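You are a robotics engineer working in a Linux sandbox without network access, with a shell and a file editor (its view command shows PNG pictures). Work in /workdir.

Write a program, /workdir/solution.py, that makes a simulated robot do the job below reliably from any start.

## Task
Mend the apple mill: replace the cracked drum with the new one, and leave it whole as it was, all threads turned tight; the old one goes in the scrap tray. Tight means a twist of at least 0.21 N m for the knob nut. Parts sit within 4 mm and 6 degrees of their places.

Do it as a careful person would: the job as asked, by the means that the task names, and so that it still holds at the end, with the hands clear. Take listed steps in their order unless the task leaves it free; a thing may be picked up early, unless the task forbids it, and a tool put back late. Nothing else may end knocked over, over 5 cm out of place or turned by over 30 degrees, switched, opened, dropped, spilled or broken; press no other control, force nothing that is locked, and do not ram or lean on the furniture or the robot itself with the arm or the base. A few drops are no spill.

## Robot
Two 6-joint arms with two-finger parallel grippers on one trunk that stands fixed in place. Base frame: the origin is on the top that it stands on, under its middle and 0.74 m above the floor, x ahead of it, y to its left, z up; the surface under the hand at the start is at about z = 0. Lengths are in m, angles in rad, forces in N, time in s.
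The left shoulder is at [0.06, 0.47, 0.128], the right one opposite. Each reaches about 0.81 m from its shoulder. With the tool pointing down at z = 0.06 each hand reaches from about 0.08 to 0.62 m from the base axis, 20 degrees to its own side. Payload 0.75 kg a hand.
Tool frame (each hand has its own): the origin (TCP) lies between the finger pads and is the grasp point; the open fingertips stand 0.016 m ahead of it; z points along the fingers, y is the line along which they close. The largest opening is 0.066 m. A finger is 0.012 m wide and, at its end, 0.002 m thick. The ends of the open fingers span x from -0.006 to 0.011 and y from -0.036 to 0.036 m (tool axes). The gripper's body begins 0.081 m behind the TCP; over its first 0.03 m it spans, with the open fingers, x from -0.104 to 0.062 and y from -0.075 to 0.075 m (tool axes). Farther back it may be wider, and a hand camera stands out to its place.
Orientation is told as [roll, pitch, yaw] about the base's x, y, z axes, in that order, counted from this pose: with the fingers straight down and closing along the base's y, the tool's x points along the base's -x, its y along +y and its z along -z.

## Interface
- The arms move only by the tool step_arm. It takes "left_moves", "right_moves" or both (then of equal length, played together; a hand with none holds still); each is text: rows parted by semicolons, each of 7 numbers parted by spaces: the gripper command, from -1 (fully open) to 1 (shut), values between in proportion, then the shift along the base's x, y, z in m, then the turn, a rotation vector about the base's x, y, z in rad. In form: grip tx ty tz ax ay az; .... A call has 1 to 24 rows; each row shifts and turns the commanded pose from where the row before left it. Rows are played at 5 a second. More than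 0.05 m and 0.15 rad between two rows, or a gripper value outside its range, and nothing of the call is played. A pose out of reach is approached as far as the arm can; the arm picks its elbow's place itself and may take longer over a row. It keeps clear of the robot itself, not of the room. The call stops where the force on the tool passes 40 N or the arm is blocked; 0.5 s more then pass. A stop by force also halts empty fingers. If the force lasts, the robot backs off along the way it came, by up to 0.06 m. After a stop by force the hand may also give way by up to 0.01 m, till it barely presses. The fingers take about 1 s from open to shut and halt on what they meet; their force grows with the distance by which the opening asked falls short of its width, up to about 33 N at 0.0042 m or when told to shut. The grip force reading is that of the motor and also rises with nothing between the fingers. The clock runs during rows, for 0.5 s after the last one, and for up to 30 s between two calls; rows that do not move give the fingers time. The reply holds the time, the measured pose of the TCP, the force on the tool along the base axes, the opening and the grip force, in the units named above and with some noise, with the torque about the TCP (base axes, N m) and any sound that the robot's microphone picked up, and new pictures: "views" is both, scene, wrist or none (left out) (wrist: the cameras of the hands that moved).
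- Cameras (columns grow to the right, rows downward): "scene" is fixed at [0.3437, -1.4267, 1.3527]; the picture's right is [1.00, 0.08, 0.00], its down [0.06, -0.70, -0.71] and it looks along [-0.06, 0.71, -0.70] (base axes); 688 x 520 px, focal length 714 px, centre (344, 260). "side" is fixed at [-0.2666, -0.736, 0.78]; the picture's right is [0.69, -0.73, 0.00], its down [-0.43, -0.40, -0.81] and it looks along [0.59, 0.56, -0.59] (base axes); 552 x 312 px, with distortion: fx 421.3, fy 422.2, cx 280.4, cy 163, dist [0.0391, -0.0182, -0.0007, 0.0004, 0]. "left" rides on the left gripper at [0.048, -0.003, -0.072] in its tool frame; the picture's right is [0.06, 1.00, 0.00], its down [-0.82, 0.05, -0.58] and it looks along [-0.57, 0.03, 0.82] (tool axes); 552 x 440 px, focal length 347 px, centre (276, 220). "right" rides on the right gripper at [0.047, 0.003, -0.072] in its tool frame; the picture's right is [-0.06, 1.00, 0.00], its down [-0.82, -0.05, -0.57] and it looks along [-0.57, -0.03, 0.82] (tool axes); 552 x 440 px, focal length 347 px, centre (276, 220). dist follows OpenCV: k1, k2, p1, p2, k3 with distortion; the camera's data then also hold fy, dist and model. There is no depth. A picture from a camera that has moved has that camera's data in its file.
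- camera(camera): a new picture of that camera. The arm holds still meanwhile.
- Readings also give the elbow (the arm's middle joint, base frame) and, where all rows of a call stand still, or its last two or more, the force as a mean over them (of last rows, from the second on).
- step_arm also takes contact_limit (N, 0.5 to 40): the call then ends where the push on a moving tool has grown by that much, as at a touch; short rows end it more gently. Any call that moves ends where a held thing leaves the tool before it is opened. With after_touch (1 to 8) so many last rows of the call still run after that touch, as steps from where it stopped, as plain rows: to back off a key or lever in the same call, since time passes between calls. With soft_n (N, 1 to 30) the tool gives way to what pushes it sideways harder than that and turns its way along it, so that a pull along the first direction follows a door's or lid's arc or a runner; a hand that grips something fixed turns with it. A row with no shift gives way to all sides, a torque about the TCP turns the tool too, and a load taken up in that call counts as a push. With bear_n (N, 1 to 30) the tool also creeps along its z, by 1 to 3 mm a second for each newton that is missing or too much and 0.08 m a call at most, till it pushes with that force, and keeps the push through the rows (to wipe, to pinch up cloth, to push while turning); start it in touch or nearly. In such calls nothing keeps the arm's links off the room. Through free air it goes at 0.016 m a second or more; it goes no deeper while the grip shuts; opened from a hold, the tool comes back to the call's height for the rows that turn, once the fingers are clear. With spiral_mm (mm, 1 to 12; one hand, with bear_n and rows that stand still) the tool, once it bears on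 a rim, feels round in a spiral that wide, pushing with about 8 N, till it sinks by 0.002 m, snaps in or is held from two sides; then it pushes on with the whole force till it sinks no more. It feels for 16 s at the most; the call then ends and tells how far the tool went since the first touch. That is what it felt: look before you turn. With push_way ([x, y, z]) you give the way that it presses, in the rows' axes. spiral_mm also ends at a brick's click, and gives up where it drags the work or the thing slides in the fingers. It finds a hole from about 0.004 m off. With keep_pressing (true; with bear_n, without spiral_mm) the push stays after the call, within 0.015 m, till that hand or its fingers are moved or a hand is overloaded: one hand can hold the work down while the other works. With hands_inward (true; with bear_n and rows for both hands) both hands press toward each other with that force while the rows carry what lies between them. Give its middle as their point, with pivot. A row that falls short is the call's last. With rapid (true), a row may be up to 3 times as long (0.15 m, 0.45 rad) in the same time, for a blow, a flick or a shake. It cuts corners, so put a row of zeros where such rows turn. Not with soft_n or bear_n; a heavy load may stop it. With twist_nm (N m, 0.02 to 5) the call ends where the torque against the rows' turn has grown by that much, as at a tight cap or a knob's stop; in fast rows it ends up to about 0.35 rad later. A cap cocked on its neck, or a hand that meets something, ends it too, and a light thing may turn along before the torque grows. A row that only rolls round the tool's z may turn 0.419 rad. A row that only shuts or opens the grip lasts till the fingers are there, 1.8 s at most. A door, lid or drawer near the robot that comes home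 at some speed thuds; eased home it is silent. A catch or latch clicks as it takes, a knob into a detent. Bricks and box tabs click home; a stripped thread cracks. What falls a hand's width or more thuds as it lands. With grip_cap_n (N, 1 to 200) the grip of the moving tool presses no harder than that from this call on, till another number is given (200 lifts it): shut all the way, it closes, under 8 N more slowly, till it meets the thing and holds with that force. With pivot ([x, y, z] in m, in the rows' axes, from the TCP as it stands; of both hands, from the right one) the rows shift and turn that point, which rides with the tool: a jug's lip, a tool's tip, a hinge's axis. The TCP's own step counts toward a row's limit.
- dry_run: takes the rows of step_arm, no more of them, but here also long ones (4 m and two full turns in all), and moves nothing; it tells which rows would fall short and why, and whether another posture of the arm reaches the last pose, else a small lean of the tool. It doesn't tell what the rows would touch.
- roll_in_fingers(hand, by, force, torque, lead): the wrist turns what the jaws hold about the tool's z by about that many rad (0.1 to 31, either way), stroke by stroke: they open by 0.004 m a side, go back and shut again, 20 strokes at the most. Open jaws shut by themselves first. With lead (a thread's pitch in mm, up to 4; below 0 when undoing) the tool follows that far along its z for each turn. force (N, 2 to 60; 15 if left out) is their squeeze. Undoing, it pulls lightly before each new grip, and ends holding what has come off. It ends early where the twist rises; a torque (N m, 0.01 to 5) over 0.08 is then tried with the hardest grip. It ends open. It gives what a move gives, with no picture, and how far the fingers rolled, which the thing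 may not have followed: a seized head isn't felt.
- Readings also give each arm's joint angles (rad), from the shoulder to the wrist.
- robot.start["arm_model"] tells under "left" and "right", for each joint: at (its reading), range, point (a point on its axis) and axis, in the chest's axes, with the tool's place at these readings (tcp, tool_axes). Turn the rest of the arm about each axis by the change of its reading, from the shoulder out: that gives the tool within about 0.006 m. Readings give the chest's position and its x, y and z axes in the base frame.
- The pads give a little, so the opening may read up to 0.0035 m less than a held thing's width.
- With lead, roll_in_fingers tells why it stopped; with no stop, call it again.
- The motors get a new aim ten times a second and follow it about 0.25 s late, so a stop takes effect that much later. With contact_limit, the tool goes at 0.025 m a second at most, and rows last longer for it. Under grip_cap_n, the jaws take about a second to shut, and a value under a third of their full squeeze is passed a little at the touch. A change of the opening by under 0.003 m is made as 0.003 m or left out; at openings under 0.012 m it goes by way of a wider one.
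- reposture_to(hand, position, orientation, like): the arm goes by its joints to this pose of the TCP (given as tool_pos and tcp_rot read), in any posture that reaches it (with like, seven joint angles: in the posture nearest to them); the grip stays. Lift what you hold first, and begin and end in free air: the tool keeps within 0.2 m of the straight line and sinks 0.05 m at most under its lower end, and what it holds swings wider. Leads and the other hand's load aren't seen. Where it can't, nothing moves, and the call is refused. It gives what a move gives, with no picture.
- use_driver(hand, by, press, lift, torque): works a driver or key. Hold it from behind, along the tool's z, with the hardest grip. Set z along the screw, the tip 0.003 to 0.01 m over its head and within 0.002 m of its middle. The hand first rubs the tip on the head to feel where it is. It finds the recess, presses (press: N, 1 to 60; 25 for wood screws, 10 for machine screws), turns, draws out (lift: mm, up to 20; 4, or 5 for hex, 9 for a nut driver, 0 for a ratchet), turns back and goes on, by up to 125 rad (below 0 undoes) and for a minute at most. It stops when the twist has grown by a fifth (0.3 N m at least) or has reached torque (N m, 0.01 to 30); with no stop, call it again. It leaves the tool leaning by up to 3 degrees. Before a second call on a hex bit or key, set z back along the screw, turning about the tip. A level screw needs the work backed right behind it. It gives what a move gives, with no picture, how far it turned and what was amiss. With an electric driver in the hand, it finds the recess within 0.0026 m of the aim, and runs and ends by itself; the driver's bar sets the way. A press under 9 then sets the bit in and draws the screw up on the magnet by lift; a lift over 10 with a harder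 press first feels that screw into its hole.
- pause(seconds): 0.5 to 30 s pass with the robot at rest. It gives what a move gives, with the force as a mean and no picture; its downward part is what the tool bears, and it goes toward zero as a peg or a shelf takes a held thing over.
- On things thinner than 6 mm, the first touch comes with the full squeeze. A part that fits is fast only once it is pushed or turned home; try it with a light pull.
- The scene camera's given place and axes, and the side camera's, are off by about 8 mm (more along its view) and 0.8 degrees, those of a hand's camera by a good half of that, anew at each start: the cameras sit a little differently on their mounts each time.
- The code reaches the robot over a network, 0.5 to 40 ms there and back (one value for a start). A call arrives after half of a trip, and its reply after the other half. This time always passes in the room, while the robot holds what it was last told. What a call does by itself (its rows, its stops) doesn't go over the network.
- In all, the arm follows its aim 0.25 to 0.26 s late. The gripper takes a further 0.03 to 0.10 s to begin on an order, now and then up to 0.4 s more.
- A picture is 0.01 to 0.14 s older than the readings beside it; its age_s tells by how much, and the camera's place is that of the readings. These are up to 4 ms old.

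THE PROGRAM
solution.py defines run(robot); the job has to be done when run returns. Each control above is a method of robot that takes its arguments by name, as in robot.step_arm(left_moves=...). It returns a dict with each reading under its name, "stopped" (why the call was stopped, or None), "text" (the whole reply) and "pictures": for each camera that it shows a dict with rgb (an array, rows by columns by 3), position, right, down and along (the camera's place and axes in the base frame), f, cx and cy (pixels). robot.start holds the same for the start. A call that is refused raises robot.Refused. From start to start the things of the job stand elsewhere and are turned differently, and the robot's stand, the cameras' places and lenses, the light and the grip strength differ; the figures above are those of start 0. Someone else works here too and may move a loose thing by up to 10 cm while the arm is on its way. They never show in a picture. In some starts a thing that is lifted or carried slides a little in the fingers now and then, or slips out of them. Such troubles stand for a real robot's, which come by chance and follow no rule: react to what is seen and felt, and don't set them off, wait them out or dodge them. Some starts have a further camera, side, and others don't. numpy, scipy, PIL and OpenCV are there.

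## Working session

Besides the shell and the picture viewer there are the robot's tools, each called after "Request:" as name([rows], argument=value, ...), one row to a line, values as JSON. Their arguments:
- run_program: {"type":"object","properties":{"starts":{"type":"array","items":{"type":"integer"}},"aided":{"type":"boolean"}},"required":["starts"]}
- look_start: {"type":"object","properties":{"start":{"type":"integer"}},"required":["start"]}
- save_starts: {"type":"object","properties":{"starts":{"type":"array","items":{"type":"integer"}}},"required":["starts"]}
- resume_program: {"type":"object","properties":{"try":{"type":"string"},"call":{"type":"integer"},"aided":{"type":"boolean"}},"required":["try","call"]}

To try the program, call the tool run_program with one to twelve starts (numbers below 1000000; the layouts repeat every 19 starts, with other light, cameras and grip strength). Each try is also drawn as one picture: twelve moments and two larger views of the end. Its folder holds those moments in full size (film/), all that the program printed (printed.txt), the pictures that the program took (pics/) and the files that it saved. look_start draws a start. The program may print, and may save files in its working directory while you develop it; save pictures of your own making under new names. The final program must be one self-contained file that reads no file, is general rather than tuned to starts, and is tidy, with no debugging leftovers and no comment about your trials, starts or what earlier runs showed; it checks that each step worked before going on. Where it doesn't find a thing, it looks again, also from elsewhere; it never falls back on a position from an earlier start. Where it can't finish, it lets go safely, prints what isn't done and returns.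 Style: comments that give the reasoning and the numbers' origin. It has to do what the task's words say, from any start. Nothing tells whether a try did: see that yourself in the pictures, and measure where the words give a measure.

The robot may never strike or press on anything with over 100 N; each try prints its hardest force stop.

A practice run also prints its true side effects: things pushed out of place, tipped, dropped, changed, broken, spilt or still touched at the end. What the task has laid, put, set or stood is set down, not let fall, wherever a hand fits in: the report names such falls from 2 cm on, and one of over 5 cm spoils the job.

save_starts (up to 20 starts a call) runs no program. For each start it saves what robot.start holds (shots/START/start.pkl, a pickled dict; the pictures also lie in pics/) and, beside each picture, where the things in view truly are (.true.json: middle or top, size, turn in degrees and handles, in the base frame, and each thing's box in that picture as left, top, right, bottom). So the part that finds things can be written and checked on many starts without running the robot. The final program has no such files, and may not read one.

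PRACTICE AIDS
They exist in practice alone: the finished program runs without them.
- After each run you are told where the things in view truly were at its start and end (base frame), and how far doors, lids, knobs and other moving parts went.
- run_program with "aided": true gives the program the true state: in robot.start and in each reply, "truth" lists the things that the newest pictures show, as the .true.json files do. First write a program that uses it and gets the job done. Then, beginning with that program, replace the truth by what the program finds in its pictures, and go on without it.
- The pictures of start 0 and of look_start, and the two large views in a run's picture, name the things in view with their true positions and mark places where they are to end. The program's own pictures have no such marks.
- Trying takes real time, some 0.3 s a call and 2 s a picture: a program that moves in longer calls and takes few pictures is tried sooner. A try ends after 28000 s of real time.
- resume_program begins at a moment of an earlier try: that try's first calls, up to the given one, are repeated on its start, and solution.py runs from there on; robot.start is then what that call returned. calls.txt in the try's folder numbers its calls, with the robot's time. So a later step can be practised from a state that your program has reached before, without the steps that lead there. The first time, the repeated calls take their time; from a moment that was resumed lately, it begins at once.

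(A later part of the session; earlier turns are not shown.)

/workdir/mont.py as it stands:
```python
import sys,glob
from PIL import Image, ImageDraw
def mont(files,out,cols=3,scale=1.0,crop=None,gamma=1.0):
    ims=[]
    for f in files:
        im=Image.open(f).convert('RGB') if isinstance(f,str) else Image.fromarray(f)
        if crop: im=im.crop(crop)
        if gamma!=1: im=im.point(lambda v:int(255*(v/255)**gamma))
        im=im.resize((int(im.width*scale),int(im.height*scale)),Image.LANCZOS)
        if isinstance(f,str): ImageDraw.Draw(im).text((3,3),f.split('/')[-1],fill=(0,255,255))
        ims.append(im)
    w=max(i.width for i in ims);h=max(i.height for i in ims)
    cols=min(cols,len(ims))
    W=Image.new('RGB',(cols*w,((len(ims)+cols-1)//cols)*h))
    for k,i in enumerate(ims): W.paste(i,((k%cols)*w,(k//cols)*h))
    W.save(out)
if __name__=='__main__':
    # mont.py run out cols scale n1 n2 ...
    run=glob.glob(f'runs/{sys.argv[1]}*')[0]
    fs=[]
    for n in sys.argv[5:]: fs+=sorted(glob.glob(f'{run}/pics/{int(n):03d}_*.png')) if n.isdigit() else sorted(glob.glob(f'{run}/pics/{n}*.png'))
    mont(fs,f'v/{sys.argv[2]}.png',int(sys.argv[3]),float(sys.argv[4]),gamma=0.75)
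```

```bash
cd /workdir; cat src/c_parts.py src/d_arm.py src/e_bench.py
```

```text
# ------------------------------------------------------------------ the things
# All poses are in the mill's frame: its origin is on the table under the hopper's
# middle, z is up, and the handwheel is on the -y side.  The sizes were measured by
# fitting these shapes to close pictures; they are good to about 0.3 mm.

AXLE_Z = 90.0
STUDS = (np.array([36.0, 58.0, 0.0]), np.array([-36.0, -58.0, 0.0]))
STUD_TOP = 140.2


def frame_shape():
    solids = [box(74.7, 74.6, (0, 7.3), GREEN)]
    for y in ((-63.8, -52.1), (52.1, 63.8)):
        solids.append(box(52.85, y, (7.3, AXLE_Z), GREEN, [box(6.5, y, (84, AXLE_Z))]))
    for x in ((-52.85, -49.5), (49.5, 52.85)):
        solids.append(box(x, 52.1, (50.8, 77.4), GREEN))
    for x, y in itertools.product((-65.1, 65.1), (-64.1, 64.1)):
        solids.append(rod(Z, (7.3, 9), 3.4, STEEL, at=(x, y, 0), facets=12))
    # Each side wall has a long stud and, opposite it, a short peg.
    for stud in STUDS:
        for at, top, radius in ((stud, STUD_TOP, 4), (stud * (-1, 1, 1), 101.6, 2.6)):
            solids.append(rod(Z, (AXLE_Z, top - 1.2), radius, STEEL, at=at, facets=16))
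            solids.append(rod(Z, (top - 1.2, top), (radius, radius - 1), STEEL, at=at, facets=16))
    return Shape(*solids)


def drum_shape(body, metal, tooth_top):
    """About the middle of its body; the square end is at -y.  Every other row of teeth
    is set off along the axle, so the teeth tell how the square is turned."""
    teeth = [box(1.2, (y - 3, y + 3), (21.8, tooth_top), metal).moved(pose(rotation=turn(Y * row * np.pi / 4)))
             for row in range(8) for y in np.arange(-2.5, 3) * 15 + (-3.5 if row % 2 else 2.5)]
    return Shape(rod(Y, 48.4, 22.3, body, facets=32), rod(Y, (-79.4, 68.5), 5.9, metal),
                 box(3.95, (-102.8, -79.4), 3.95, metal), *teeth)


def hopper_shape():
    """About the middle of its underside."""
    inside = Solid(slab((-26, 26), (-40, 40), 7.7), slab((-66, 66), (-40, 40), 55.6))
    holes = [box(26, 40, (0, 7.7))] + [rod(Z, (0, 7.7), 4.7, at=stud, facets=16) for stud in STUDS]
    return Shape(box(51.8, 67.9, (0, 7.7), WOOD, holes),
                 Solid(slab((-31.3, 31.3), (-45.7, 45.7), 7.7), slab((-71.4, 71.4), (-45.7, 45.7), 55.6), WOOD, [inside]))


def wheel_shape():
    """About the middle of its hub; the crank handle hangs at the bottom."""
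    spoke = box((10.9, 41), 2.6, 3.9, RED)
    return Shape(rod(Y, 5.5, 49.9, RED, [rod(Y, 5.5, 40, facets=32)], facets=32),
                 box(10.9, 9.8, 10.9, RED, [box(4.45, 9.8, 4.45)]),
                 *(spoke.moved(pose(rotation=turn(Y * k * np.pi / 2))) for k in range(4)),
                 rod(Y, (-25, -5.5), (7.8, 5.5), WOOD, at=(0, 0, -45), facets=16),
                 rod(Y, (-36, -25), (6.5, 7.8), WOOD, at=(0, 0, -45), facets=16))


def stand_shape():
    rails = [box(69.7, y, (4, 36), BROWN, [box(x, y, (29, 36)) for x in ((-46.6, -33.4), (33.4, 46.6))])
             for y in ((-64.3, -54.5), (54.5, 64.3))]
    return Shape(box(75, 69, (0, 4), BROWN), *rails)


FRAME = frame_shape()
HOPPER = hopper_shape()
WHEEL = wheel_shape()
CAP = Shape(box(51.5, 6.85, (0, 28), OCHRE,
                [box(6.8, 6.85, (0, 6.6))] + [rod(Z, (0, 28), 4.75, at=(x, 0, 0), facets=16) for x in (-36, 36)]))
RING = Shape(rod(Y, 5.85, 12, OCHRE, [rod(Y, 5.85, 6.7)]))
NUT = Shape(rod(Z, (0, 62.4), 8, STEEL), rod(Z, (62.4, 80), 15.4, BLACK))
OLD_DRUM, NEW_DRUM = drum_shape(BROWN, RUST, 22.6), drum_shape(WOOD, STEEL, 25)
STAND = stand_shape()
TRAY = Shape(box(50, 115, (0, 25), RED, [box(45, 110, (4, 25))]))
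BLOCK = Shape(box(50, 37, (0, 18), BROWN, [box(34, (-33.9, -21.2), (4, 18)), box(7, (7.3, 32.2), (14.6, 18))]))


def fingers(opening, back=-24.0):
    """The two fingers in the tool's frame, from their tips to `back`."""
    share = (15.8 - back) / 39.2
    x = (-1.4 - 13.7 * share, 8.6 + 7.8 * share)
    sides = ((opening / 2 + 0.15, opening / 2 + 1.65), (opening / 2 + 0.15 + 3.7 * share, opening / 2 + 1.65 + 17.1 * share))
    return Shape(*(Solid(slab((-1.4, 8.6), np.multiply(sides[0], s), 15.8), slab(x, np.multiply(sides[1], s), back), BLACK)
                   for s in (-1, 1)), creases=False)


# ------------------------------------------------------------------ the arms

DOWN = np.diag([-1.0, 1.0, -1.0])   # the tool's axes with the fingers straight down
UPPER_ARM, ELBOW_OFFSET, FOREARM, WRIST = 300.0, 59.55, 300.0, 199.7   # from the arm model
FULL_REACH = np.hypot(UPPER_ARM, ELBOW_OFFSET) + FOREARM
JOINT_LIMITS = np.array([(-3.0, 3.0), (-1.75, 1.18), (0.2, 3.05), (-3.0, 3.0), (0.2, 2.15), (-3.0, 3.0)])
# Fitted to slow moves both ways, in rad: how far each joint sags behind its aim for each
# metre of the lever that the arm's weight has on it, and how far the aim must lead before
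# friction lets it move, without load and for each metre of that lever.
SAG = np.array([0, 55.0, 36.0, 70.0, 30.0, 0]) / 1000
DRAG = np.array([2.0, 4.7, 2.0, 2.7, 2.9, 2.4]) / 1000
DRAG_BY_LOAD = np.array([0, 28.0, 13.0, 0, 30.0, 0]) / 1000
WIDEST = 66.0
# The doubt about an arm before it has looked: where its base stands in the mill's frame,
# the zero of each joint, and the camera's seat on the hand.
ARM_DOUBT = np.r_[[20.0] * 3, 1 * DEG, 1 * DEG, 4 * DEG, [3 * DEG] * 6, [4.0] * 3, [0.4 * DEG] * 3]
# What those terms leave unexplained at the tool.
ARM_SCATTER = spread(0.7, 0.25)


class Trouble(Exception):
    """A step that did not work."""


def slopes(function, x, step=1e-5):
    """The matrix that tells how a pose changes with the numbers it depends on."""
    here = function(x)
    return np.array([change_to(function(x + step * e), here) / step for e in np.eye(len(x))]).T


class Arm:
    """One arm.  Its readings are off by degrees, so it learns its own errors from what
    its camera sees, and is always told where the tool is truly to go."""

    def __init__(self, robot, name, base=np.eye(4)):
        self.robot, self.name = robot, name
        self.side = 1 if name == "left" else -1
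        self.shoulder = (np.array(robot.start["arm_model"][name]["point"][1]) + robot.start["chest position"]) * 1000
        self.grip, self.held, self.tint = -1.0, None, np.zeros(2)
        self.read(robot.start)
        self.aim, self.bias = self.q, np.zeros(6)
        self.first_base = base
        self.first_mount = inv(self.forward(self.q)) @ View(robot.start["pictures"][name]).told
        self.errors, self.errors_cov = np.zeros(18), np.diag(ARM_DOUBT ** 2)
        self.local, self.marks, self.mount_mark = np.eye(4), [], None

    # -- kinematics

    def forward(self, q):
        """The tool's pose in the robot's own reckoning."""
        about_z = -self.side * Z
        upper = turn(about_z * q[0]) @ turn(Y * q[1])
        fore = upper @ turn(Y * q[2])
        hand = fore @ turn(about_z * q[3]) @ turn(Y * q[4]) @ turn(about_z * q[5])
        return pose(self.shoulder + upper @ (ELBOW_OFFSET, 0, UPPER_ARM) + fore[:, 2] * FOREARM + hand[:, 2] * WRIST, hand)

    def links(self, q):
        """The places of the elbow and the wrist, and the joints' axes."""
        about_z = -self.side * Z
        upper = turn(about_z * q[0]) @ turn(Y * q[1])
        fore = upper @ turn(Y * q[2])
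        bent = fore @ turn(about_z * q[3]) @ turn(Y * q[4])
        elbow = self.shoulder + upper @ (ELBOW_OFFSET, 0, UPPER_ARM)
        return elbow, elbow + fore[:, 2] * FOREARM, np.array([about_z, upper[:, 1], upper[:, 1], fore @ about_z, bent[:, 1], bent[:, 2]])

    def inverse(self, tool):
        """Elbow-up joint angles for a pose; past full reach the arm is just stretched."""
        wrist = tool[:3, 3] - WRIST * tool[:3, 2] - self.shoulder
        upper, span = np.hypot(UPPER_ARM, ELBOW_OFFSET), np.linalg.norm(wrist)
        bend = np.arccos(np.clip((span ** 2 - upper ** 2 - FOREARM ** 2) / (2 * upper * FOREARM), -1, 1))
        kink, heading = np.arctan2(ELBOW_OFFSET, UPPER_ARM), np.arctan2(wrist[1], wrist[0])
        lift = np.arccos(wrist[2] / span) - np.arctan2(FOREARM * np.sin(bend), upper + FOREARM * np.cos(bend)) - kink
        hand = (turn(Z * heading) @ turn(Y * (lift + bend + kink))).T @ tool[:3, :3]
        roll = -self.side * np.arctan2(hand[2, 1], -hand[2, 0])
        return np.array([-self.side * heading, lift, bend + kink, -self.side * np.arctan2(hand[1, 2], hand[0, 2]),
                         np.arccos(np.clip(hand[2, 2], -1, 1)), roll])

    @property
    def base(self):
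        return self.local @ nudged(self.first_base, self.errors[:6])

    @property
    def mount(self):
        return nudged(self.first_mount, self.errors[12:])

    @property
    def tool(self):
        return self.base @ self.forward(self.q + self.errors[6:12])

    def joints_for(self, tool):
        return wrapped(self.inverse(inv(self.base) @ tool) - self.errors[6:12])

    def stretch(self, tool):
        """The distance from the shoulder to the wrist for a pose of the tool."""
        return np.linalg.norm(apply(tool, -WRIST * Z) - apply(self.base, self.shoulder))

    @staticmethod
    def allowed(q):
        return bool(((q > JOINT_LIMITS[:, 0]) & (q < JOINT_LIMITS[:, 1])).all())

    # -- learning its errors

    def camera_for(self, q, errors):
        return nudged(self.first_base, errors[:6]) @ self.forward(q + errors[6:12]) @ nudged(self.first_mount, errors[12:])

    def doubt_at(self, point):
        """The covariance of a fixed thing's pose that comes from not knowing the camera's."""
        camera = self.camera_for(self.q, self.errors)
        by_errors = lever(point - camera[:3, 3]) @ slopes(lambda e: self.camera_for(self.q, e), self.errors)
        by_tool = lever(point - self.tool[:3, 3])
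        return by_errors @ self.errors_cov @ by_errors.T + by_tool @ ARM_SCATTER @ by_tool.T

    def learn(self, camera, seen):
        """Takes in a sighting of the mill, which truly stands at the origin."""
        seen_cov, found = seen.alone()
        by_tool = lever(-self.tool[:3, 3])
        scatter = by_tool @ ARM_SCATTER @ by_tool.T
        self.marks.append((self.q, inv(camera) @ found, np.linalg.inv(np.linalg.cholesky(seen_cov + scatter))))
        self.fit()
        # The rest of the misfit belongs to this posture, and holds for moves near it.
        rest = change_to(np.eye(4), self.camera_for(self.q, self.errors) @ self.marks[-1][1])
        self.local = nudged(np.eye(4), scatter @ np.linalg.solve(seen_cov + scatter, rest))

    def fit(self):
        def misfits(errors):
            rows = [errors / ARM_DOUBT]
            if self.mount_mark:
                rows.append(self.mount_mark[1] @ change_to(nudged(self.first_mount, errors[12:]), self.mount_mark[0]))
            for q, mill, scale in self.marks:
                row = scale @ change_to(self.camera_for(q, errors) @ mill, np.eye(4))
                # A sighting that is far out counts less.
                rows.append(row / (1 + row @ row / 25) ** 0.25)
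            return np.concatenate(rows)

        result = least_squares(misfits, self.errors, x_scale=ARM_DOUBT, max_nfev=12 if len(self.marks) < 6 else 3)
        self.errors, self.errors_cov = result.x, np.linalg.inv(result.jac.T @ result.jac)

    # -- moving

    def read(self, reply):
        def get(key):
            return np.array(reply[f"{self.name}_{key}"])
        # The tool's pose is read more finely than the joints are, so it refines them.
        told = pose(get("tool_pos") * 1000, Rotation.from_euler("xyz", get("tcp_rot")).as_matrix() @ DOWN)
        q = np.delete(get("joint angles"), 2)
        fine = np.repeat([1 / 0.05, 1 / 0.0005], 3)
        rows = slopes(self.forward, q) * fine[:, None]
        self.q = q + np.linalg.solve(rows.T @ rows + np.eye(6) / 0.001 ** 2, rows.T @ (fine * change_to(told, self.forward(q))))
        self.opening, self.squeeze = float(get("opening")) * 1000, float(get("finger_force"))
        self.force, self.torque, self.reply = get("ft_force"), get("wrist_torque"), reply

    def call(self, method, **arguments):
        try:
            reply = getattr(self.robot, method)(**arguments)
        except self.robot.Refused as refusal:
            raise Trouble(f"{method} was refused: {refusal}") from None
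        self.read(reply)
        return reply

    def anchor(self):
        """Rows count from the commanded pose, which is not told at the start; this sets it."""
        self.aim, self.bias = self.q + self.friction(self.q)[0] - self.bias, np.zeros(6)
        aim = self.forward(self.aim)
        self.call("reposture_to", hand=self.name, position=list(aim[:3, 3] / 1000),
                  orientation=list(Rotation.from_matrix(aim[:3, :3] @ DOWN).as_euler("xyz")),
                  like=list(np.insert(self.q, 2, 0)))

    def play(self, aims, **options):
        """Sends a row for each set of joint aims; returns why it was stopped, if it was."""
        for first in range(0, len(aims), 24):
            rows = []
            for aim in aims[first:first + 24]:
                change = change_to(self.forward(aim), self.forward(self.aim))
                rows.append(" ".join(f"{v:.7f}" for v in (self.grip, *change[:3] / 1000, *change[3:])))
                self.aim = aim
            reply = self.call("step_arm", **{f"{self.name}_moves": "; ".join(rows)}, **options)
            stopped = reply["stopped"] or ("out of reach" if "out of reach" in reply["text"] else None)
            if stopped:
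                self.aim, self.bias = self.q, np.zeros(6)
                return stopped
        return None

    def friction(self, q):
        """The middle and the half width of the band in which each joint's aim may lead it
        without moving it."""
        elbow, wrist, axes = self.links(q)
        hand = wrist + 110 * axes[5]
        arms = [0 * X, (elbow + hand) / 2 - self.shoulder, hand - elbow, hand - wrist, hand - wrist, 0 * X]
        lever_arm = (np.cross(arms, -Z) * axes).sum(1) / 1000
        return self.bias - SAG * lever_arm, DRAG + DRAG_BY_LOAD * abs(lever_arm)

    def follow(self, path, speed, free=True, **options):
        """Runs through joint angles at `speed` mm a row, each joint's aim leading it by
        what friction takes, so that the tool keeps to the path."""
        path = np.array([self.q, *path])
        tools = [self.forward(q) for q in path]
        steps = [change_to(b, a) for a, b in zip(tools, tools[1:])]
        travel = np.cumsum([0] + [max(np.linalg.norm(s[:3]), 230 * np.linalg.norm(s[3:]), 1e-6) for s in steps])
        # Fast moves begin and end gently.
        rows = int(np.ceil(travel[-1] / speed)) + (3 if speed > 8 else 0)
        pace = np.minimum(np.minimum(np.arange(rows) + 1, rows - np.arange(rows)), 3 if speed > 8 else 1)
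        marks = np.cumsum(pace) / pace.sum() * travel[-1]
        middle, band = self.friction(self.q)
        at, side, aims = self.q, np.clip((self.aim - middle - self.q) / band, -1, 1), []
        driven = np.zeros(6, bool)
        for q in np.array([np.interp(marks, travel, joint) for joint in path.T]).T:
            # The band is known to about 2 mrad, so it is not crossed for less than that.
            moves = (abs(q - at) > 0.0015) | ((q - at) * side > 0) & (abs(side) > 0.6)
            side, at, driven = np.where(moves, np.sign(q - at), side), np.where(moves, q, at), driven | moves
            middle, band = self.friction(q)
            aims.append(at + middle + side * band)
        stopped = self.play(aims, **options)
        if free and not stopped:
            # The true command wanders off the one sent by some tenths of a mm a call.
            self.bias = self.bias + np.where(driven, 0.7, 0.3) * np.clip(at - self.q, -0.015, 0.015)
        return stopped

    def line(self, goal, start=None):
        """Joint angles along the straight way between two poses; the wrist rolls evenly."""
        start = self.tool if start is None else start
        change = np.r_[goal[:3, 3] - start[:3, 3], swing(start[:3, 2], goal[:3, 2])]
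        rolls = self.joints_for(start)[5], self.joints_for(goal)[5]
        steps = max(np.linalg.norm(change[:3]) / 6, np.linalg.norm(change[3:]) / 0.05, abs(rolls[1] - rolls[0]) / 0.1)
        return [np.r_[self.joints_for(nudged(start, change * share))[:5], np.interp(share, (0, 1), rolls)]
                for share in np.linspace(0, 1, 2 + int(steps))[1:]]

    def slide(self, goal, speed=6.0, free=True, **options):
        return self.follow(self.line(goal), speed, free, **options)

    def settle(self, goal, way=-Z, within=0.7, point=(0, 0, 16), tries=6, back=0.0):
        spot = pose(point)
        self.trace = []
        for attempt in range(tries + 1):
            miss = change_to(goal @ spot, self.tool @ spot)
            along = miss[:3] @ way
            across, askew = np.linalg.norm(miss[:3] - along * way), np.linalg.norm(miss[3:]) / DEG
            self.trace.append('%.1f/%.1f/%.1f' % (across, along, askew))
            near = abs(along) < max(1.5, within) and askew < max(0.7, within) and across < within
            if near or attempt == tries or attempt > 1 and along > 3:
                return near
            above = [self.joints_for(shifted(goal, -back * way))] if back else []
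            if self.follow(above + [self.joints_for(goal)], 2 if back else 1):
                return False

    def open_to(self, opening):
        self.grip = float(np.clip(1 - 2 * opening / WIDEST, -1, 1))
        return self.play([self.aim])


# ------------------------------------------------------------------ the bench

@dataclass(eq=False)
class Thing:
    name: str
    shape: Shape
    pose: np.ndarray            # in the mill's frame; while it is held, in the tool's
    holder: Arm = None

    @property
    def where(self):
        return self.pose if self.holder is None else self.holder.tool @ self.pose


def joined(things):
    """One shape made of several things that stand fast together."""
    return Shape(*(solid.moved(thing.pose) for thing in things for solid in thing.shape.solids))


def finger_shadow(view, tool, opening):
    """The pixels that the hand's own fingers cover."""
    mask = np.zeros(view.blind.shape, np.uint8)
    for finger, border in zip(fingers(opening).solids, (-999, 999)):
        corners = view.project(apply(tool, finger.corners))[0]
        tip, inner_tip, outer, inner = corners[[2, 0, 6, 4]]
        # Behind the tapered part each finger has a square heel.
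        heel = tip + 1.45 * (outer - tip)
        edge = [corners[1], tip, heel, heel + (border, 0), (heel[0] + border, 999), inner_tip + 4 * (inner - inner_tip), inner_tip]
        cv2.fillPoly(mask, [np.int32(np.round(edge))], 1)
    return cv2.dilate(mask, np.ones((7, 7), np.uint8)) > 0


class Bench:
    """What is known of the things on the table, and how the hands look at them."""

    def __init__(self, robot, base):
        self.robot = robot
        self.arms = [Arm(robot, name, base) for name in ("left", "right")]
        self.frame = Thing("frame", FRAME, np.eye(4))
        self.nuts = [Thing("knob nut", NUT, pose(stud + 126 * Z)) for stud in STUDS]
        self.caps = [Thing("bearing cap", CAP, pose((0, stud[1], AXLE_Z))) for stud in STUDS]
        self.hopper = Thing("hopper", HOPPER, pose(118 * Z))
        self.wheel = Thing("handwheel", WHEEL, pose((0, -91.2, AXLE_Z)))
        self.ring = Thing("spacer ring", RING, pose((0, -72.6, AXLE_Z - 1)))
        self.old_drum = Thing("cracked drum", OLD_DRUM, pose(AXLE_Z * Z))
        self.things = [self.frame, *self.nuts, *self.caps, self.hopper, self.wheel, self.ring, self.old_drum]
        self.untouched = [self.frame, *self.caps, self.hopper]

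    def bodies(self, but=()):
        return [(thing.shape, thing.where) for thing in self.things if thing not in but]

    def look(self, arm):
        arm.play([arm.aim], views="wrist")
        view = View(arm.reply["pictures"][arm.name], arm.tool @ arm.mount, arm.tint)
        view.blind = finger_shadow(view, arm.tool, arm.opening)
        return view

    def seat_camera(self, arm, view):
        """The fingers show in every picture, which tells how the camera sits on the hand."""
        own = View(arm.reply["pictures"][arm.name], arm.first_mount, arm.tint)
        by_camera = lever(-arm.first_mount[:3, 3])
        seen = locate(own, fingers(arm.opening), np.eye(4), by_camera @ np.diag(ARM_DOUBT[12:] ** 2) @ by_camera.T)
        cov, found = seen.alone()
        back = lever(arm.first_mount[:3, 3])
        arm.mount_mark = inv(found) @ arm.first_mount, np.linalg.inv(np.linalg.cholesky(back @ (cov + spread(0.2, 0.4)) @ back.T))
        arm.fit()
        return seen

    def sight_mill(self, arm, view):
        """Corrects what the arm believes of itself, and with it the view's camera."""
        seen = locate(view, joined(self.untouched), np.eye(4), 2 * arm.doubt_at(np.zeros(3)), self.bodies(self.untouched))
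        if seen.share > 0.5 and seen.count > 25:
            arm.learn(view.camera, seen)
            view.camera = arm.tool @ arm.mount
        return seen
```

```bash
cd /workdir; cat harness.py mk.sh lib.py mv.py; cat exp5.py
```

```text
# ---- dev harness (never part of the final file)
import pickle, base64, zlib, time, io
np.set_printoptions(precision=1, suppress=True, linewidth=220)
class Proxy:
    def __init__(s, robot, n=0): s._r, s.n, s.start, s.Refused, s.log, s.truth = robot, n, robot.start, robot.Refused, [], {}; s.note(robot.start)
    def note(s, r):
        for t in r.get('truth') or []: s.truth[t['name']] = t
        s.last = r
    def __getattr__(s, k):
        f = getattr(s._r, k)
        def g(**a):
            s.n += 1
            r = f(**a); s.note(r)
            odd = [l for l in r['text'].split('\n') if l and not l.startswith(('t:', 'left_', 'right_', 'chest', 'truth')) and 'joints allow' not in l]
            if k != 'camera' and (odd or r['stopped']): print('   [%d %s]' % (s.n, k), r['stopped'], ' | '.join(odd)[:300])
            return r
        return g
class _P(pickle.Pickler):
    def persistent_id(s, o):
        if isinstance(o, Proxy): return 'robot'
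        if isinstance(o, Shape):
            for k, v in globals().items():
                if v is o: return 'g:' + k
        if isinstance(o, type) and globals().get(o.__name__) is o and o.__module__ == Arm.__module__: return 'g:' + o.__name__
        if isinstance(o, dict) and 'pictures' in o: return 'start'
        if isinstance(o, View): return 'none'
def checkpoint(robot, name, state):
    b = io.BytesIO(); _P(b).dump(state); open(f'ck_{name}_{robot.n}.pkl', 'wb').write(b.getvalue()); print('CHECKPOINT', name, robot.n)
def restore(robot):
    class U(pickle.Unpickler):
        def persistent_load(s, k): return robot if k == 'robot' else robot.start if k == 'start' else None if k == 'none' else globals()[k[2:]]
    robot.n = STATE_N
    return U(io.BytesIO(zlib.decompress(base64.b64decode(STATE)))).load()
def d6(c): return np.r_[c[:3], c[3:] / DEG]
def keep(robot, view, name, **more):
    pickle.dump(dict(n=robot.n, camera=view.camera, png=cv2.imencode('.png', view.rgb)[1], f=view.f, centre=view.centre, blind=np.packbits(view.blind), **more), open(f'view_{robot.n:04d}_{name}.pkl', 'wb'))
def hand(place, heading=0, lean=(0,0,0)):
    return pose(place, turn(np.array(lean)*DEG) @ turn(Z*heading*DEG) @ DOWN)
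def sight(robot,b,a,name,learn=True):
    v=b.look(a); before=a.tool
    if learn:
        s=b.sight_mill(a,v)
        print(robot.n,a.name,name,'share %.2f n %d'%(s.share,s.count),'jump',d6(change_to(a.tool,before)))
    keep(robot,v,name,tool=a.tool,opening=a.opening,arm=a.name,tint=a.tint,truth=robot.last.get('truth')); return v
def extra(r): return {k:v for k,v in r.items() if not k.startswith(('left','right','text','pictures','truth','chest')) and v is not None}
def true(robot, name):
    return [(np.array(t.get('centre', t.get('top'))) * 1000, t['yaw'], t.get('tilt')) for t in robot.last.get('truth') or [] if t['name'] == name]
def table_tint(view):
    c=view.colour[~view.blind]; c=c[(c[:,2]>4.4)&(abs(c[:,0]-.07)<.15)&(abs(c[:,1]+.2)<.2)]
    return np.median(c[:,:2],0)-TABLE_HUE
def leaned(a,g,limit=585):
    out=unit(np.cross(Z,g[:3,3]-apply(a.base,a.shoulder)))
    for k in range(60):
        t=pose(g[:3,3],turn(-out*k*DEG)@g[:3,:3])
        if a.stretch(t)<limit and a.joints_for(t)[4]<2.1: return t
def calib(robot):
    m=np.array(robot.truth['wooden hopper']['centre'])*1000*[1,1,0]
    b=Bench(robot,pose(-m)); L,R=b.arms; b.m=m
    for a in b.arms: a.anchor(); a.slide(hand((0,a.side*330-m[1],320),0),30)
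    for a in (L,R):
        s=a.side
        for k,(p,h,l) in enumerate([((-40,s*170,320),-s*70,(0,0,0)),((-90,s*90,290),-s*30,(-s*10,0,0)),((60,s*120,280),-s*110,(-s*10,0,0)),((0,s*190,200),-s*90,(-s*20,0,0)),((-70,s*140,170),-s*50,(0,-15,0))]):
            a.slide(leaned(a,hand(p,h,l)),25)
            if k==0:
                v=b.look(a); a.tint=table_tint(v); f=b.seat_camera(a,v)
            v=b.look(a); b.sight_mill(a,v)
        print(a.name,d6(a.errors[:6]),a.errors[6:12]/DEG,d6(a.errors[12:]))
        a.slide(shifted(a.tool,Z*120),30); a.slide(hand((0,s*330-m[1],320),0),30)
    return b
def up_over(a,g,h):
    t=a.tool
    if t[2,3]<h: a.slide(leaned(a,shifted(t,Z*(h-t[2,3]))),12)
    a.slide(leaned(a,shifted(g,Z*(h-g[2,3]))),20)
def unscrew(robot,b,a,k):
    nut=b.nuts[k]; g=hand(STUDS[k]+Z*197,0)
    def rolled(g,q6):
        q=a.joints_for(g); return g@pose((0,0,0),turn(-a.side*Z*(q6-q[5])))
    start=-2.7*a.side
    up_over(a,g,235); sight(robot,b,a,'hover')
    a.follow([np.r_[a.q[:5],start]],60); a.slide(rolled(g,start),5); a.open_to(46)
    for i in range(12):
        n0=robot.n; ok=a.settle(rolled(g,start),within=1.2,tries=3,back=3)
        a.open_to(0); w=a.opening; t0=a.torque[2]; z0=a.tool[2,3]
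        q0=a.joints_for(g); g=shifted(g,Z*1.25*5.4/2/np.pi); d=a.joints_for(g)-q0; d[5]=-2*start
        n=14; aim0=a.aim
        st=a.play([a.aim+d*(j+1)/n for j in range(n)]); t1=a.torque[2]; z1=a.tool[2,3]; keepaim=a.aim
        a.slide(shifted(a.tool,Z*5),4,free=False); rise=a.tool[2,3]-z1
        print(i,'calls',robot.n-n0,a.trace,'w %.1f %.1f'%(w,a.opening),'tq',t0,t1,'z %.1f %.1f rise %.1f'%(z0,z1,rise),a.force,st)
        if rise>2: break
        a.play([keepaim]); a.open_to(42)
        a.play([a.aim-np.r_[0,0,0,0,0,d[5]*(j+1)/14] for j in range(14)])
    a.slide(shifted(a.tool,Z*8),4); sight(robot,b,a,'free',False); print(true(robot,'knob nut'),d6(change_to(a.tool,g)))
    return g[2,3]-197
def lower(robot,a,g,over=4):
    a.slide(shifted(g,Z*12),8); a.settle(shifted(g,Z*8),within=1.5); a.slide(shifted(g,-Z*over),2,free=False)
    print('lower',d6(change_to(a.tool,g)),a.force,extra(a.reply))
def take(robot,b,a,g,opening,name,h=None,way=-Z):
    up_over(a,shifted(g,-way*35),h or g[2,3]+45); a.open_to(opening); a.slide(leaned(a,shifted(g,-way*35),592),8); sight(robot,b,a,name+'_hover')
    a.slide(g,5); a.settle(g,way,0.6); sight(robot,b,a,name+'_at',False); a.open_to(0); print(name,a.trace,'width',a.opening,a.squeeze,d6(change_to(a.tool,g)))
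def away(b,a): up_over(a,hand((0,a.side*330-b.m[1],300),0),300)
def tr(robot,name): return [(t['centre'],t['yaw'],t['tilt']) for t in robot.last.get('truth') or [] if t['name']==name]
def spot_thing(robot,b,a,v,shape,where,own):
    s=locate(v,shape,where,own+2*a.doubt_at(where[:3,3])); print('  spot share %.2f n %d'%(s.share,s.count),d6(change_to(s.pose,where))); return s.pose
def spot_loose(robot,b,a,th,own,name,mill=False):
    v=b.look(a)
    if mill: s=b.sight_mill(a,v); print('  mill %.2f n %d'%(s.share,s.count))
    s=locate(v,th.shape,th.pose,own+2*a.doubt_at(th.pose[:3,3]),b.bodies([th])); print(robot.n,name,'share %.2f n %d'%(s.share,s.count),d6(change_to(s.pose,th.pose))); th.pose=s.pose
    keep(robot,v,name,tool=a.tool,opening=a.opening,arm=a.name,tint=a.tint,marks=[Outline(v,th.shape,th.pose,b.bodies([th]),gap=6).pixels])
def both(robot,b,a,th,name,own,eye=None):
    eye=eye or a; v=b.look(eye); before=eye.tool; m=b.sight_mill(eye,v); w=th.where
    s=locate(v,th.shape,w,own,b.bodies([th])); th.pose=inv(a.tool)@s.pose
    print(robot.n,name,'mill %.2f/%d'%(m.share,m.count),d6(change_to(eye.tool,before)),'held %.2f/%d'%(s.share,s.count),d6(change_to(s.pose,w)),'sd',np.round(d6(np.sqrt(np.diag(s.cov))),2).tolist())
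    keep(robot,v,name,tool=eye.tool,opening=eye.opening,arm=eye.name,tint=eye.tint,held=s.pose,marks=[Outline(v,th.shape,s.pose,b.bodies([th]),gap=6).pixels,Outline(v,joined(b.untouched),np.eye(4),b.bodies(b.untouched),gap=6).pixels])
def grab(robot,b,a,th,grasp,opening,name,h,own=spread((2,2,.5),(.3,.3,2))):
    g=th.pose@grasp; up_over(a,shifted(g,Z*45),h); a.open_to(66); a.slide(leaned(a,shifted(g,Z*45),592),8); spot_loose(robot,b,a,th,own,name+'_hover')
    g=th.pose@grasp; a.open_to(opening); a.slide(shifted(g,Z*15),6); spot_loose(robot,b,a,th,own/4,name+'_near'); g=th.pose@grasp
    a.slide(g,4); a.settle(g,-Z,.7); th.pose=inv(a.tool)@th.pose; th.holder=a; a.open_to(0); print(name,a.trace,'width',a.opening)
def let_go(a,th,opening): th.pose=th.where; th.holder=None; a.open_to(opening)
def put(robot,b,a,th,seat,way,depth,name,own,off=(0,0,0),point=(0,0,0),over=4,eye=None,within=.35):
    for back in (depth+12,depth+3,depth+3):
        g=shifted(seat,-way*back+off)@inv(th.pose)
        if back>depth+10: a.slide(g,6)
        else: a.slide(g,3); a.settle(g,way,within,apply(th.pose,point),back=4); print('  ',a.trace)
        both(robot,b,a,th,name,own)
        if eye: both(robot,b,a,th,name+'_eye',own,eye)
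        own=own/3; print('   off seat',d6(change_to(th.where,seat)))
    g=shifted(seat,-way*(depth+3)+off)@inv(th.pose); a.settle(g,way,within,apply(th.pose,point),back=4)
    for d in (depth-4,-over):
        st=a.slide(shifted(seat,-way*d+off)@inv(th.pose),2,free=False); print('  in',d,d6(change_to(th.where,seat)),a.force,st)
        if st: break
#!/bin/sh
# mk.sh [experiment.py [checkpoint.pkl]] -> solution.py   (no args: the final file)
if [ -z "$1" ]; then cat src/*.py > solution.py; else
cat src/*.py harness.py > solution.py
if [ -n "$2" ]; then python3 -c "
import sys,zlib,base64
f=sys.argv[1]; print('STATE=%r\nSTATE_N=%s'%(base64.b64encode(zlib.compress(open(f,'rb').read())).decode(),f[:-4].split('_')[-1]))" $2 >> solution.py; else echo "STATE=None" >> solution.py; fi
cat $1 >> solution.py; fi
python3 -m py_compile solution.py
import glob,os
_d=os.path.dirname(os.path.abspath(__file__))
for _f in sorted(glob.glob(_d+'/src/*.py')): exec(compile(open(_f).read(),_f,'exec'))
np.set_printoptions(precision=2,suppress=True,linewidth=200)
import json,pickle,time
from PIL import Image
def loadpic(path):
    c=json.load(open(path+'.json')); c['rgb']=np.array(Image.open(path+'.png').convert('RGB')); return c
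def overlay(view,outs,scale=2,crop=None,gamma=0.7):
    im=(255*(view.rgb/255.)**gamma).astype(np.uint8); im=cv2.resize(im,None,fx=scale,fy=scale,interpolation=cv2.INTER_CUBIC)
    cols=[(0,255,255),(255,0,255),(0,255,0),(60,60,255),(255,255,255)]
    for k,o in enumerate(outs):
        px=o if isinstance(o,np.ndarray) else o.pixels
        for p in px:
            q=(p+.5)*scale-.5; cv2.circle(im,(int(q[0]*8),int(q[1]*8)),8,cols[k%5],-1,cv2.LINE_AA,3)
    if crop: im=im[int(crop[1]*scale):int(crop[3]*scale),int(crop[0]*scale):int(crop[2]*scale)]
    return im

def loadview(run,n):
    f=sorted(glob.glob(f'{_d}/runs/{run}*/view_{int(n):04d}_*.pkl'))[0]; d=pickle.load(open(f,'rb'))
    rgb=cv2.imdecode(d['png'],1); C=d['camera']
    v=View(dict(rgb=rgb,f=d['f'],cx=d['centre'][0]+.5,cy=d['centre'][1]+.5,position=C[:3,3]/1000,right=C[:3,0],down=C[:3,1],along=C[:3,2]),C,d.get('tint',(0,0)))
    v.blind=np.unpackbits(d['blind'])[:v.blind.size].reshape(v.blind.shape)>0; v.d=d; v.name=f.split('/')[-1][5:-4]
    return v
def d6(c): return np.r_[c[:3], c[3:] / DEG]
def label(im,t):
    im=np.ascontiguousarray(im); cv2.putText(im,t,(4,14),0,.5,(0,255,255),1); return im
# mv.py RUN COLS SCALE n|name ...   -> v/a.png
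import sys
from lib import *
from mont import mont
run=sys.argv[1]; ns=[]
for a in sys.argv[4:]:
    ns+=[a] if a.isdigit() else [f.split('view_')[1][:4] for f in sorted(glob.glob(f'runs/{run}*/view_*_{a}*.pkl'))]
ims=[]
for n in ns:
    v=loadview(run,n); ims.append(label(overlay(v,v.d.get('marks',[]),float(sys.argv[3])),v.name))
mont(ims,'v/a.png',int(sys.argv[2]))
def run(robot):
    robot=Proxy(robot); b=restore(robot); L,R=b.arms
    for a in b.arms: a.marks=a.marks[:6]
    new=Thing('new drum',NEW_DRUM,pose((64-255,204,23.5),turn(Z*-34*DEG))@pose((0,17.2,0))); b.things.append(new); b.new=new
    a=L; grab(robot,b,a,new,hand((0,0,9),-90),66,'new',120)
    a.slide(shifted(a.tool,Z*120),10); seat=pose(Z*90)
    a.slide(shifted(seat,Z*70)@inv(new.pose),12)
    put(robot,b,a,new,seat,-Z,6,'drum',spread(1,(1,3,1)),over=3)
    let_go(a,new,62); a.slide(shifted(a.tool,Z*60),6); a.open_to(66); spot_loose(robot,b,a,new,spread(1,(1,4,1)),'drum_in',True); print(tr(robot,'new drum'),d6(change_to(new.pose,seat)))
    checkpoint(robot,'drum',b)
    for a,k,gx,gz in ((L,0,23.6,36),(R,1,-16.4,36)):
        cap=b.caps[k]; grab(robot,b,a,cap,hand((gx,0,gz)),30,'cap',200)
        seat=pose((0,STUDS[k][1],90)); a.slide(shifted(a.tool,Z*160),10); a.slide(leaned(a,shifted(seat,Z*65)@inv(cap.pose),594),12)
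        put(robot,b,a,cap,seat,-Z,50,'cap',spread((2,.3,2),(.5,1.5,.5)),point=(STUDS[k][0],0,0),over=3)
        let_go(a,cap,26); a.slide(shifted(a.tool,Z*50),6); a.open_to(66); spot_loose(robot,b,a,cap,spread(1,1),'cap_in',True); print(tr(robot,'bearing cap'),d6(change_to(cap.pose,seat)))
        away(b,a)
    checkpoint(robot,'capsin',b)
```

View /workdir/start0/pics/000_scene.png

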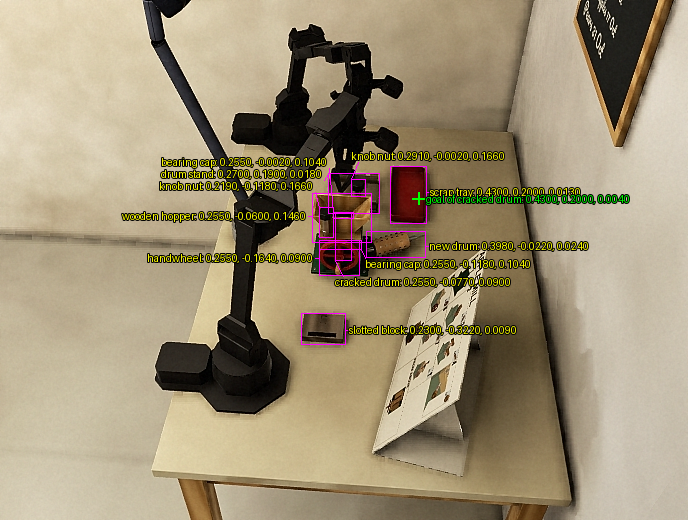

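```bash
cd /workdir; cat exp1.py exp2.py exp3.py exp4.py | head -150; ls runs; ls runs/020*/ | head -50; cat shots/0/pics/*scene*.true.json | head -80
```

```text
def hand(place, heading=0, lean=(0,0,0)):
    return pose(place, turn(np.array(lean)*DEG) @ turn(Z*heading*DEG) @ DOWN)
def table_tint(view):
    c=view.colour[~view.blind]; c=c[(c[:,2]>4.4)&(abs(c[:,0]-.07)<.15)&(abs(c[:,1]+.2)<.2)]
    return np.median(c[:,:2],0)-TABLE_HUE
def sight(robot,b,a,name):
    v=b.look(a); before=a.tool; s=b.sight_mill(a,v)
    print(robot.n,a.name,name,'share %.2f n %d'%(s.share,s.count),'jump',d6(change_to(a.tool,before)),'local',d6(change_to(a.local@a.tool,a.tool)))
    keep(robot,v,name,tool=a.tool,opening=a.opening,arm=a.name,tint=a.tint); return v
def run(robot):
    robot=Proxy(robot)
    m=np.array(robot.truth['wooden hopper']['centre'])*1000*[1,1,0]
    b=Bench(robot,pose(-m)); L,R=b.arms
    for a in b.arms: a.slide(hand((0,a.side*330-m[1],320),0),30)
    for a in (L,R):
        s=a.side
        for k,(p,h,l) in enumerate([((-40,s*170,320),-s*70,(0,0,0)),((-90,s*90,290),-s*30,(-s*10,0,0)),((60,s*120,280),-s*110,(-s*10,0,0)),((0,s*190,200),-s*90,(-s*20,0,0)),((-70,s*140,170),-s*50,(0,-15,0)),((-60,s*60,260),0,(0,0,0)),((20,s*100,250),-s*90,(s*5,0,0))]):
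            a.slide(hand(p,h,l),25)
            if k==0:
                v=b.look(a); a.tint=table_tint(v); f=b.seat_camera(a,v); print('tint',a.tint*100,'fingers',f.share,d6(a.errors[12:]))
            sight(robot,b,a,'cal')
        print(a.name,d6(a.errors[:6]),a.errors[6:12]/DEG,d6(a.errors[12:]))
        if a is L: a.slide(hand((0,330,320),0),30)
    checkpoint(robot,'cal',b)
    a=R; g=hand(STUDS[1]+Z*197,0)
    a.slide(shifted(g,Z*45),20); sight(robot,b,a,'hover')
    a.settle(shifted(g,Z*30)); a.slide(g,5); print(a.settle(g),a.miss(g)); sight(robot,b,a,'at')
    a.open_to(42)
    for k in range(3):
        r=a.call('roll_in_fingers',hand=a.name,by=-31,lead=-1.25,force=20)
        print(r['text'].split('chest axes')[-1][-400:], r['stopped'], 'tool',d6(change_to(a.tool,g)),a.opening, r['t'])
        print({k:v for k,v in r.items() if not k.startswith(('left','right','text','pictures','truth'))})
        robot.camera(camera='right')
        print(true(robot,'knob nut'))
        if a.opening<33: break
def run(robot):
    robot=Proxy(robot); b=restore(robot) if STATE else calib(robot); L,R=b.arms
    checkpoint(robot,'cal',b)
    for a,k,spot in ((R,1,(-150,-170)),(L,0,(130,110))):
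        unscrew(robot,b,a,k)
        t=a.tool; a.slide(leaned(a,shifted(t,Z*6+Y*a.side*25)),4)
        g=hand((*spot,71),0); up_over(a,g,230); sight(robot,b,a,'nutinhand',False)
        lower(robot,a,g); a.slide(shifted(a.tool,Z*.5),2,free=False); a.open_to(45); a.open_to(66); sight(robot,b,a,'nutdown',False); print(true(robot,'knob nut'))
        a.slide(shifted(g,Z*50),8); sight(robot,b,a,'nutdown',False); print(true(robot,'knob nut'))
        b.nuts[k].pose=pose((*spot,0))
        up_over(a,hand(STUDS[k]+(0,a.side*20,170),-a.side*90),230); a.slide(leaned(a,hand(STUDS[k]+(0,a.side*30,170),-a.side*90,(-a.side*15,0,0))),10); sight(robot,b,a,'stud')
        up_over(a,hand((0,a.side*330-b.m[1],320),0),300)
    checkpoint(robot,'nuts',b)
def run(robot):
    robot=Proxy(robot); rng=np.random.default_rng(0)
    L,R=[Arm(robot,n) for n in ('left','right')]
    for a in (L,R): a.anchor()
    L.slide(hand((250,400,300)),30); a=R
    for c,way in (((255,-180,200),-Z),((291,-2,222),-Z),((200,-300,60),-Z),((255,-200,135),Y),((150,-160,100),Y)):
        a.slide(hand((c[0],c[1],235)),25)
        for k in range(5):
            g=nudged(hand(c),np.r_[rng.uniform(-1,1,3)*3,rng.uniform(-1,1,3)*0.01])
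            a.slide(shifted(g,-way*(10 if c[2]>210 else 20)),8); a.slide(g,5); ok=a.settle(g,way,0.4)
            tr=' '.join(a.trace); a.slide(shifted(g,way*4),2); m=change_to(a.tool@pose((0,0,16)),g@pose((0,0,16)))[:3]
            print(c,tr,'| on',m-4*way)
        print('sag',a.sag*1000)
        a.slide(hand((c[0],c[1],235)),25)
def run(robot):
    robot=Proxy(robot); b=restore(robot); L,R=b.arms
    for a,k,spot,h in ((R,1,(-140,-100),0),(L,0,(-30,125),0)):
        g=hand((-14.4 if a is R else 3.6,STUDS[k][1],124.5 if a is R else 129),0)
        take(robot,b,a,g,26,'cap',200)
        b.untouched.remove(b.caps[k])
        for dz in (10,30,58):
            a.slide(shifted(g,Z*dz),3,free=False); print(dz,d6(change_to(a.tool,g)),a.force,a.opening)
        sight(robot,b,a,'cap_up',False); print(tr(robot,'bearing cap'))
        p=pose((spot[0]+g[0,3],spot[1],g[2,3]-90),g[:3,:3]); up_over(a,p,190); lower(robot,a,p,2); a.open_to(32); a.slide(shifted(p,Z*50),8); a.open_to(66); sight(robot,b,a,'cap_down',False); print(tr(robot,'bearing cap'))
        b.caps[k].pose=pose((*spot,0))
        s=a.side
        for p,h,l in (((20,s*90,165),-s*90,(-s*15,0,0)),((-30,s*50,165),-s*20,(0,0,0))):
            up_over(a,hand(p,h,l),190); a.slide(hand(p,h,l),10); sight(robot,b,a,'open')
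        away(b,a)
    checkpoint(robot,'caps',b)
    a=L; g=hand((0,0,99),-90)
    take(robot,b,a,g,66,'old',190)
    for dz in (10,30,60):
        a.slide(shifted(g,Z*dz),3,free=False); print(dz,d6(change_to(a.tool,g)),a.force,a.opening)
    sight(robot,b,a,'old_up',False); print(tr(robot,'cracked drum'))
    p=hand((175,277,36.5),-90); up_over(a,p,190); sight(robot,b,a,'old_over',False); lower(robot,a,p,2); a.open_to(60); a.slide(shifted(p,Z*60),8); a.open_to(66); sight(robot,b,a,'old_down',False); print(tr(robot,'cracked drum'))
    b.old_drum.pose=pose((175,277,27.5))
    for p,h,l in (((20,90,165),-90,(-15,0,0)),((-30,30,165),-10,(0,0,0)),((20,30,165),-150,(0,0,0))):
        up_over(a,hand(p,h,l),190); a.slide(hand(p,h,l),10); sight(robot,b,a,'empty')
    checkpoint(robot,'empty',b)
    for p,h,l in (((15,250,150),0,(0,0,0)),((15,260,150),-90,(0,0,0)),((0,230,160),-140,(0,0,0)),((175,260,150),0,(0,0,0)),((175,280,150),-90,(0,0,0))):
        up_over(a,hand(p,h,l),190); a.slide(hand(p,h,l),10); sight(robot,b,a,'stand',False)
    for p,h,l in (((-191,204,80),-34,(0,0,0)),((-191,204,70),-124,(0,0,0)),((-181,214,90),-90,(0,0,0))):
        up_over(a,hand(p,h,l),150); a.slide(hand(p,h,l),10); sight(robot,b,a,'new',False)
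    print(robot.last['truth'])
002_start8
003_start8
004_start4
004_start8
004_start9
005_start8
006_start8
007_start8
008_start8
009_start8
010_start8
011_start8
012_start8
013_start8
014_start8
015_start8
016_start8
017_start8
018_start8
019_start8
020_start8
021_start8
022_start2
022_start4
022_start8
022_start9
023_start4
024_start4
025_start8
calls.txt
ck_capsin_537.pkl
ck_drum_456.pkl
film
film.png
pics
printed.txt
solution.py
view_0427_new_hover.pkl
view_0430_new_near.pkl
view_0437_drum.pkl
view_0441_drum.pkl
view_0446_drum.pkl
view_0456_drum_in.pkl
view_0461_cap_hover.pkl
view_0464_cap_near.pkl
view_0470_cap.pkl
view_0475_cap.pkl
view_0483_cap.pkl
view_0492_cap_in.pkl
view_0498_cap_hover.pkl
view_0501_cap_near.pkl
view_0507_cap.pkl
view_0510_cap.pkl
view_0520_cap.pkl
view_0535_cap_in.pkl
{"time_s": 0.0, "things": [{"name": "new drum", "centre": [0.398, -0.022, 0.024], "size": [0.172, 0.047, 0.047], "yaw": 27.0, "tilt": 0, "foot_top_z": [0.0, 0.047], "box": [366, 231, 425, 257]}, {"name": "spacer ring", "centre": [0.255, -0.132, 0.089], "size": [0.024, 0.024, 0.013], "yaw": 90.0, "tilt": 90, "foot_top_z": [0.077, 0.101]}, {"name": "handwheel", "centre": [0.255, -0.164, 0.09], "size": [0.1, 0.1, 0.046], "yaw": 90.0, "tilt": 90, "foot_top_z": [0.039, 0.14], "box": [319, 240, 359, 275]}, {"name": "bearing cap", "centre": [0.255, -0.002, 0.104], "size": [0.014, 0.104, 0.028], "yaw": -90.0, "tilt": 0, "foot_top_z": [0.09, 0.118], "box": [333, 212, 353, 218]}, {"name": "bearing cap", "centre": [0.255, -0.118, 0.104], "size": [0.014, 0.104, 0.028], "yaw": -90.0, "tilt": 0, "foot_top_z": [0.09, 0.118], "box": [319, 240, 361, 249]}, {"name": "wooden hopper", "centre": [0.255, -0.06, 0.146], "size": [0.136, 0.144, 0.056], "yaw": -90.0, "tilt": 0, "foot_top_z": [0.118, 0.174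], "box": [312, 193, 371, 242]}, {"name": "knob nut", "centre": [0.291, -0.002, 0.166], "size": [0.033, 0.033, 0.08], "yaw": -90.0, "tilt": 0, "foot_top_z": [0.126, 0.206], "box": [351, 179, 365, 196]}, {"name": "knob nut", "centre": [0.219, -0.118, 0.166], "size": [0.033, 0.033, 0.08], "yaw": -90.0, "tilt": 0, "foot_top_z": [0.126, 0.206], "box": [319, 207, 333, 237]}, {"name": "cracked drum", "centre": [0.255, -0.077, 0.09], "size": [0.172, 0.047, 0.047], "yaw": -90.0, "tilt": 0, "foot_top_z": [0.067, 0.114], "box": [335, 212, 351, 260]}, {"name": "scrap tray inside", "top": [0.43, 0.2, 0.004], "size": [0.22, 0.09], "yaw": -90.0}, {"name": "drum stand", "centre": [0.27, 0.19, 0.018], "size": [0.14, 0.15, 0.036], "yaw": -90.0, "tilt": 0, "foot_top_z": [0.0, 0.036], "box": [328, 173, 379, 213]}, {"name": "scrap tray", "centre": [0.43, 0.2, 0.013], "size": [0.23, 0.1, 0.025], "yaw": -90.0, "tilt": 0, "foot_top_z": [0.0, 0.025], "box": [390, 166, 426, 223]}, {"name": "slotted block", "centre": [0.23, -0.322, 0.009], "size": [0.074, 0.1, 0.018], "yaw": -90.0, "tilt": 0, "foot_top_z": [0.0, 0.018], "box": [301, 313, 345, 344]}]}
```

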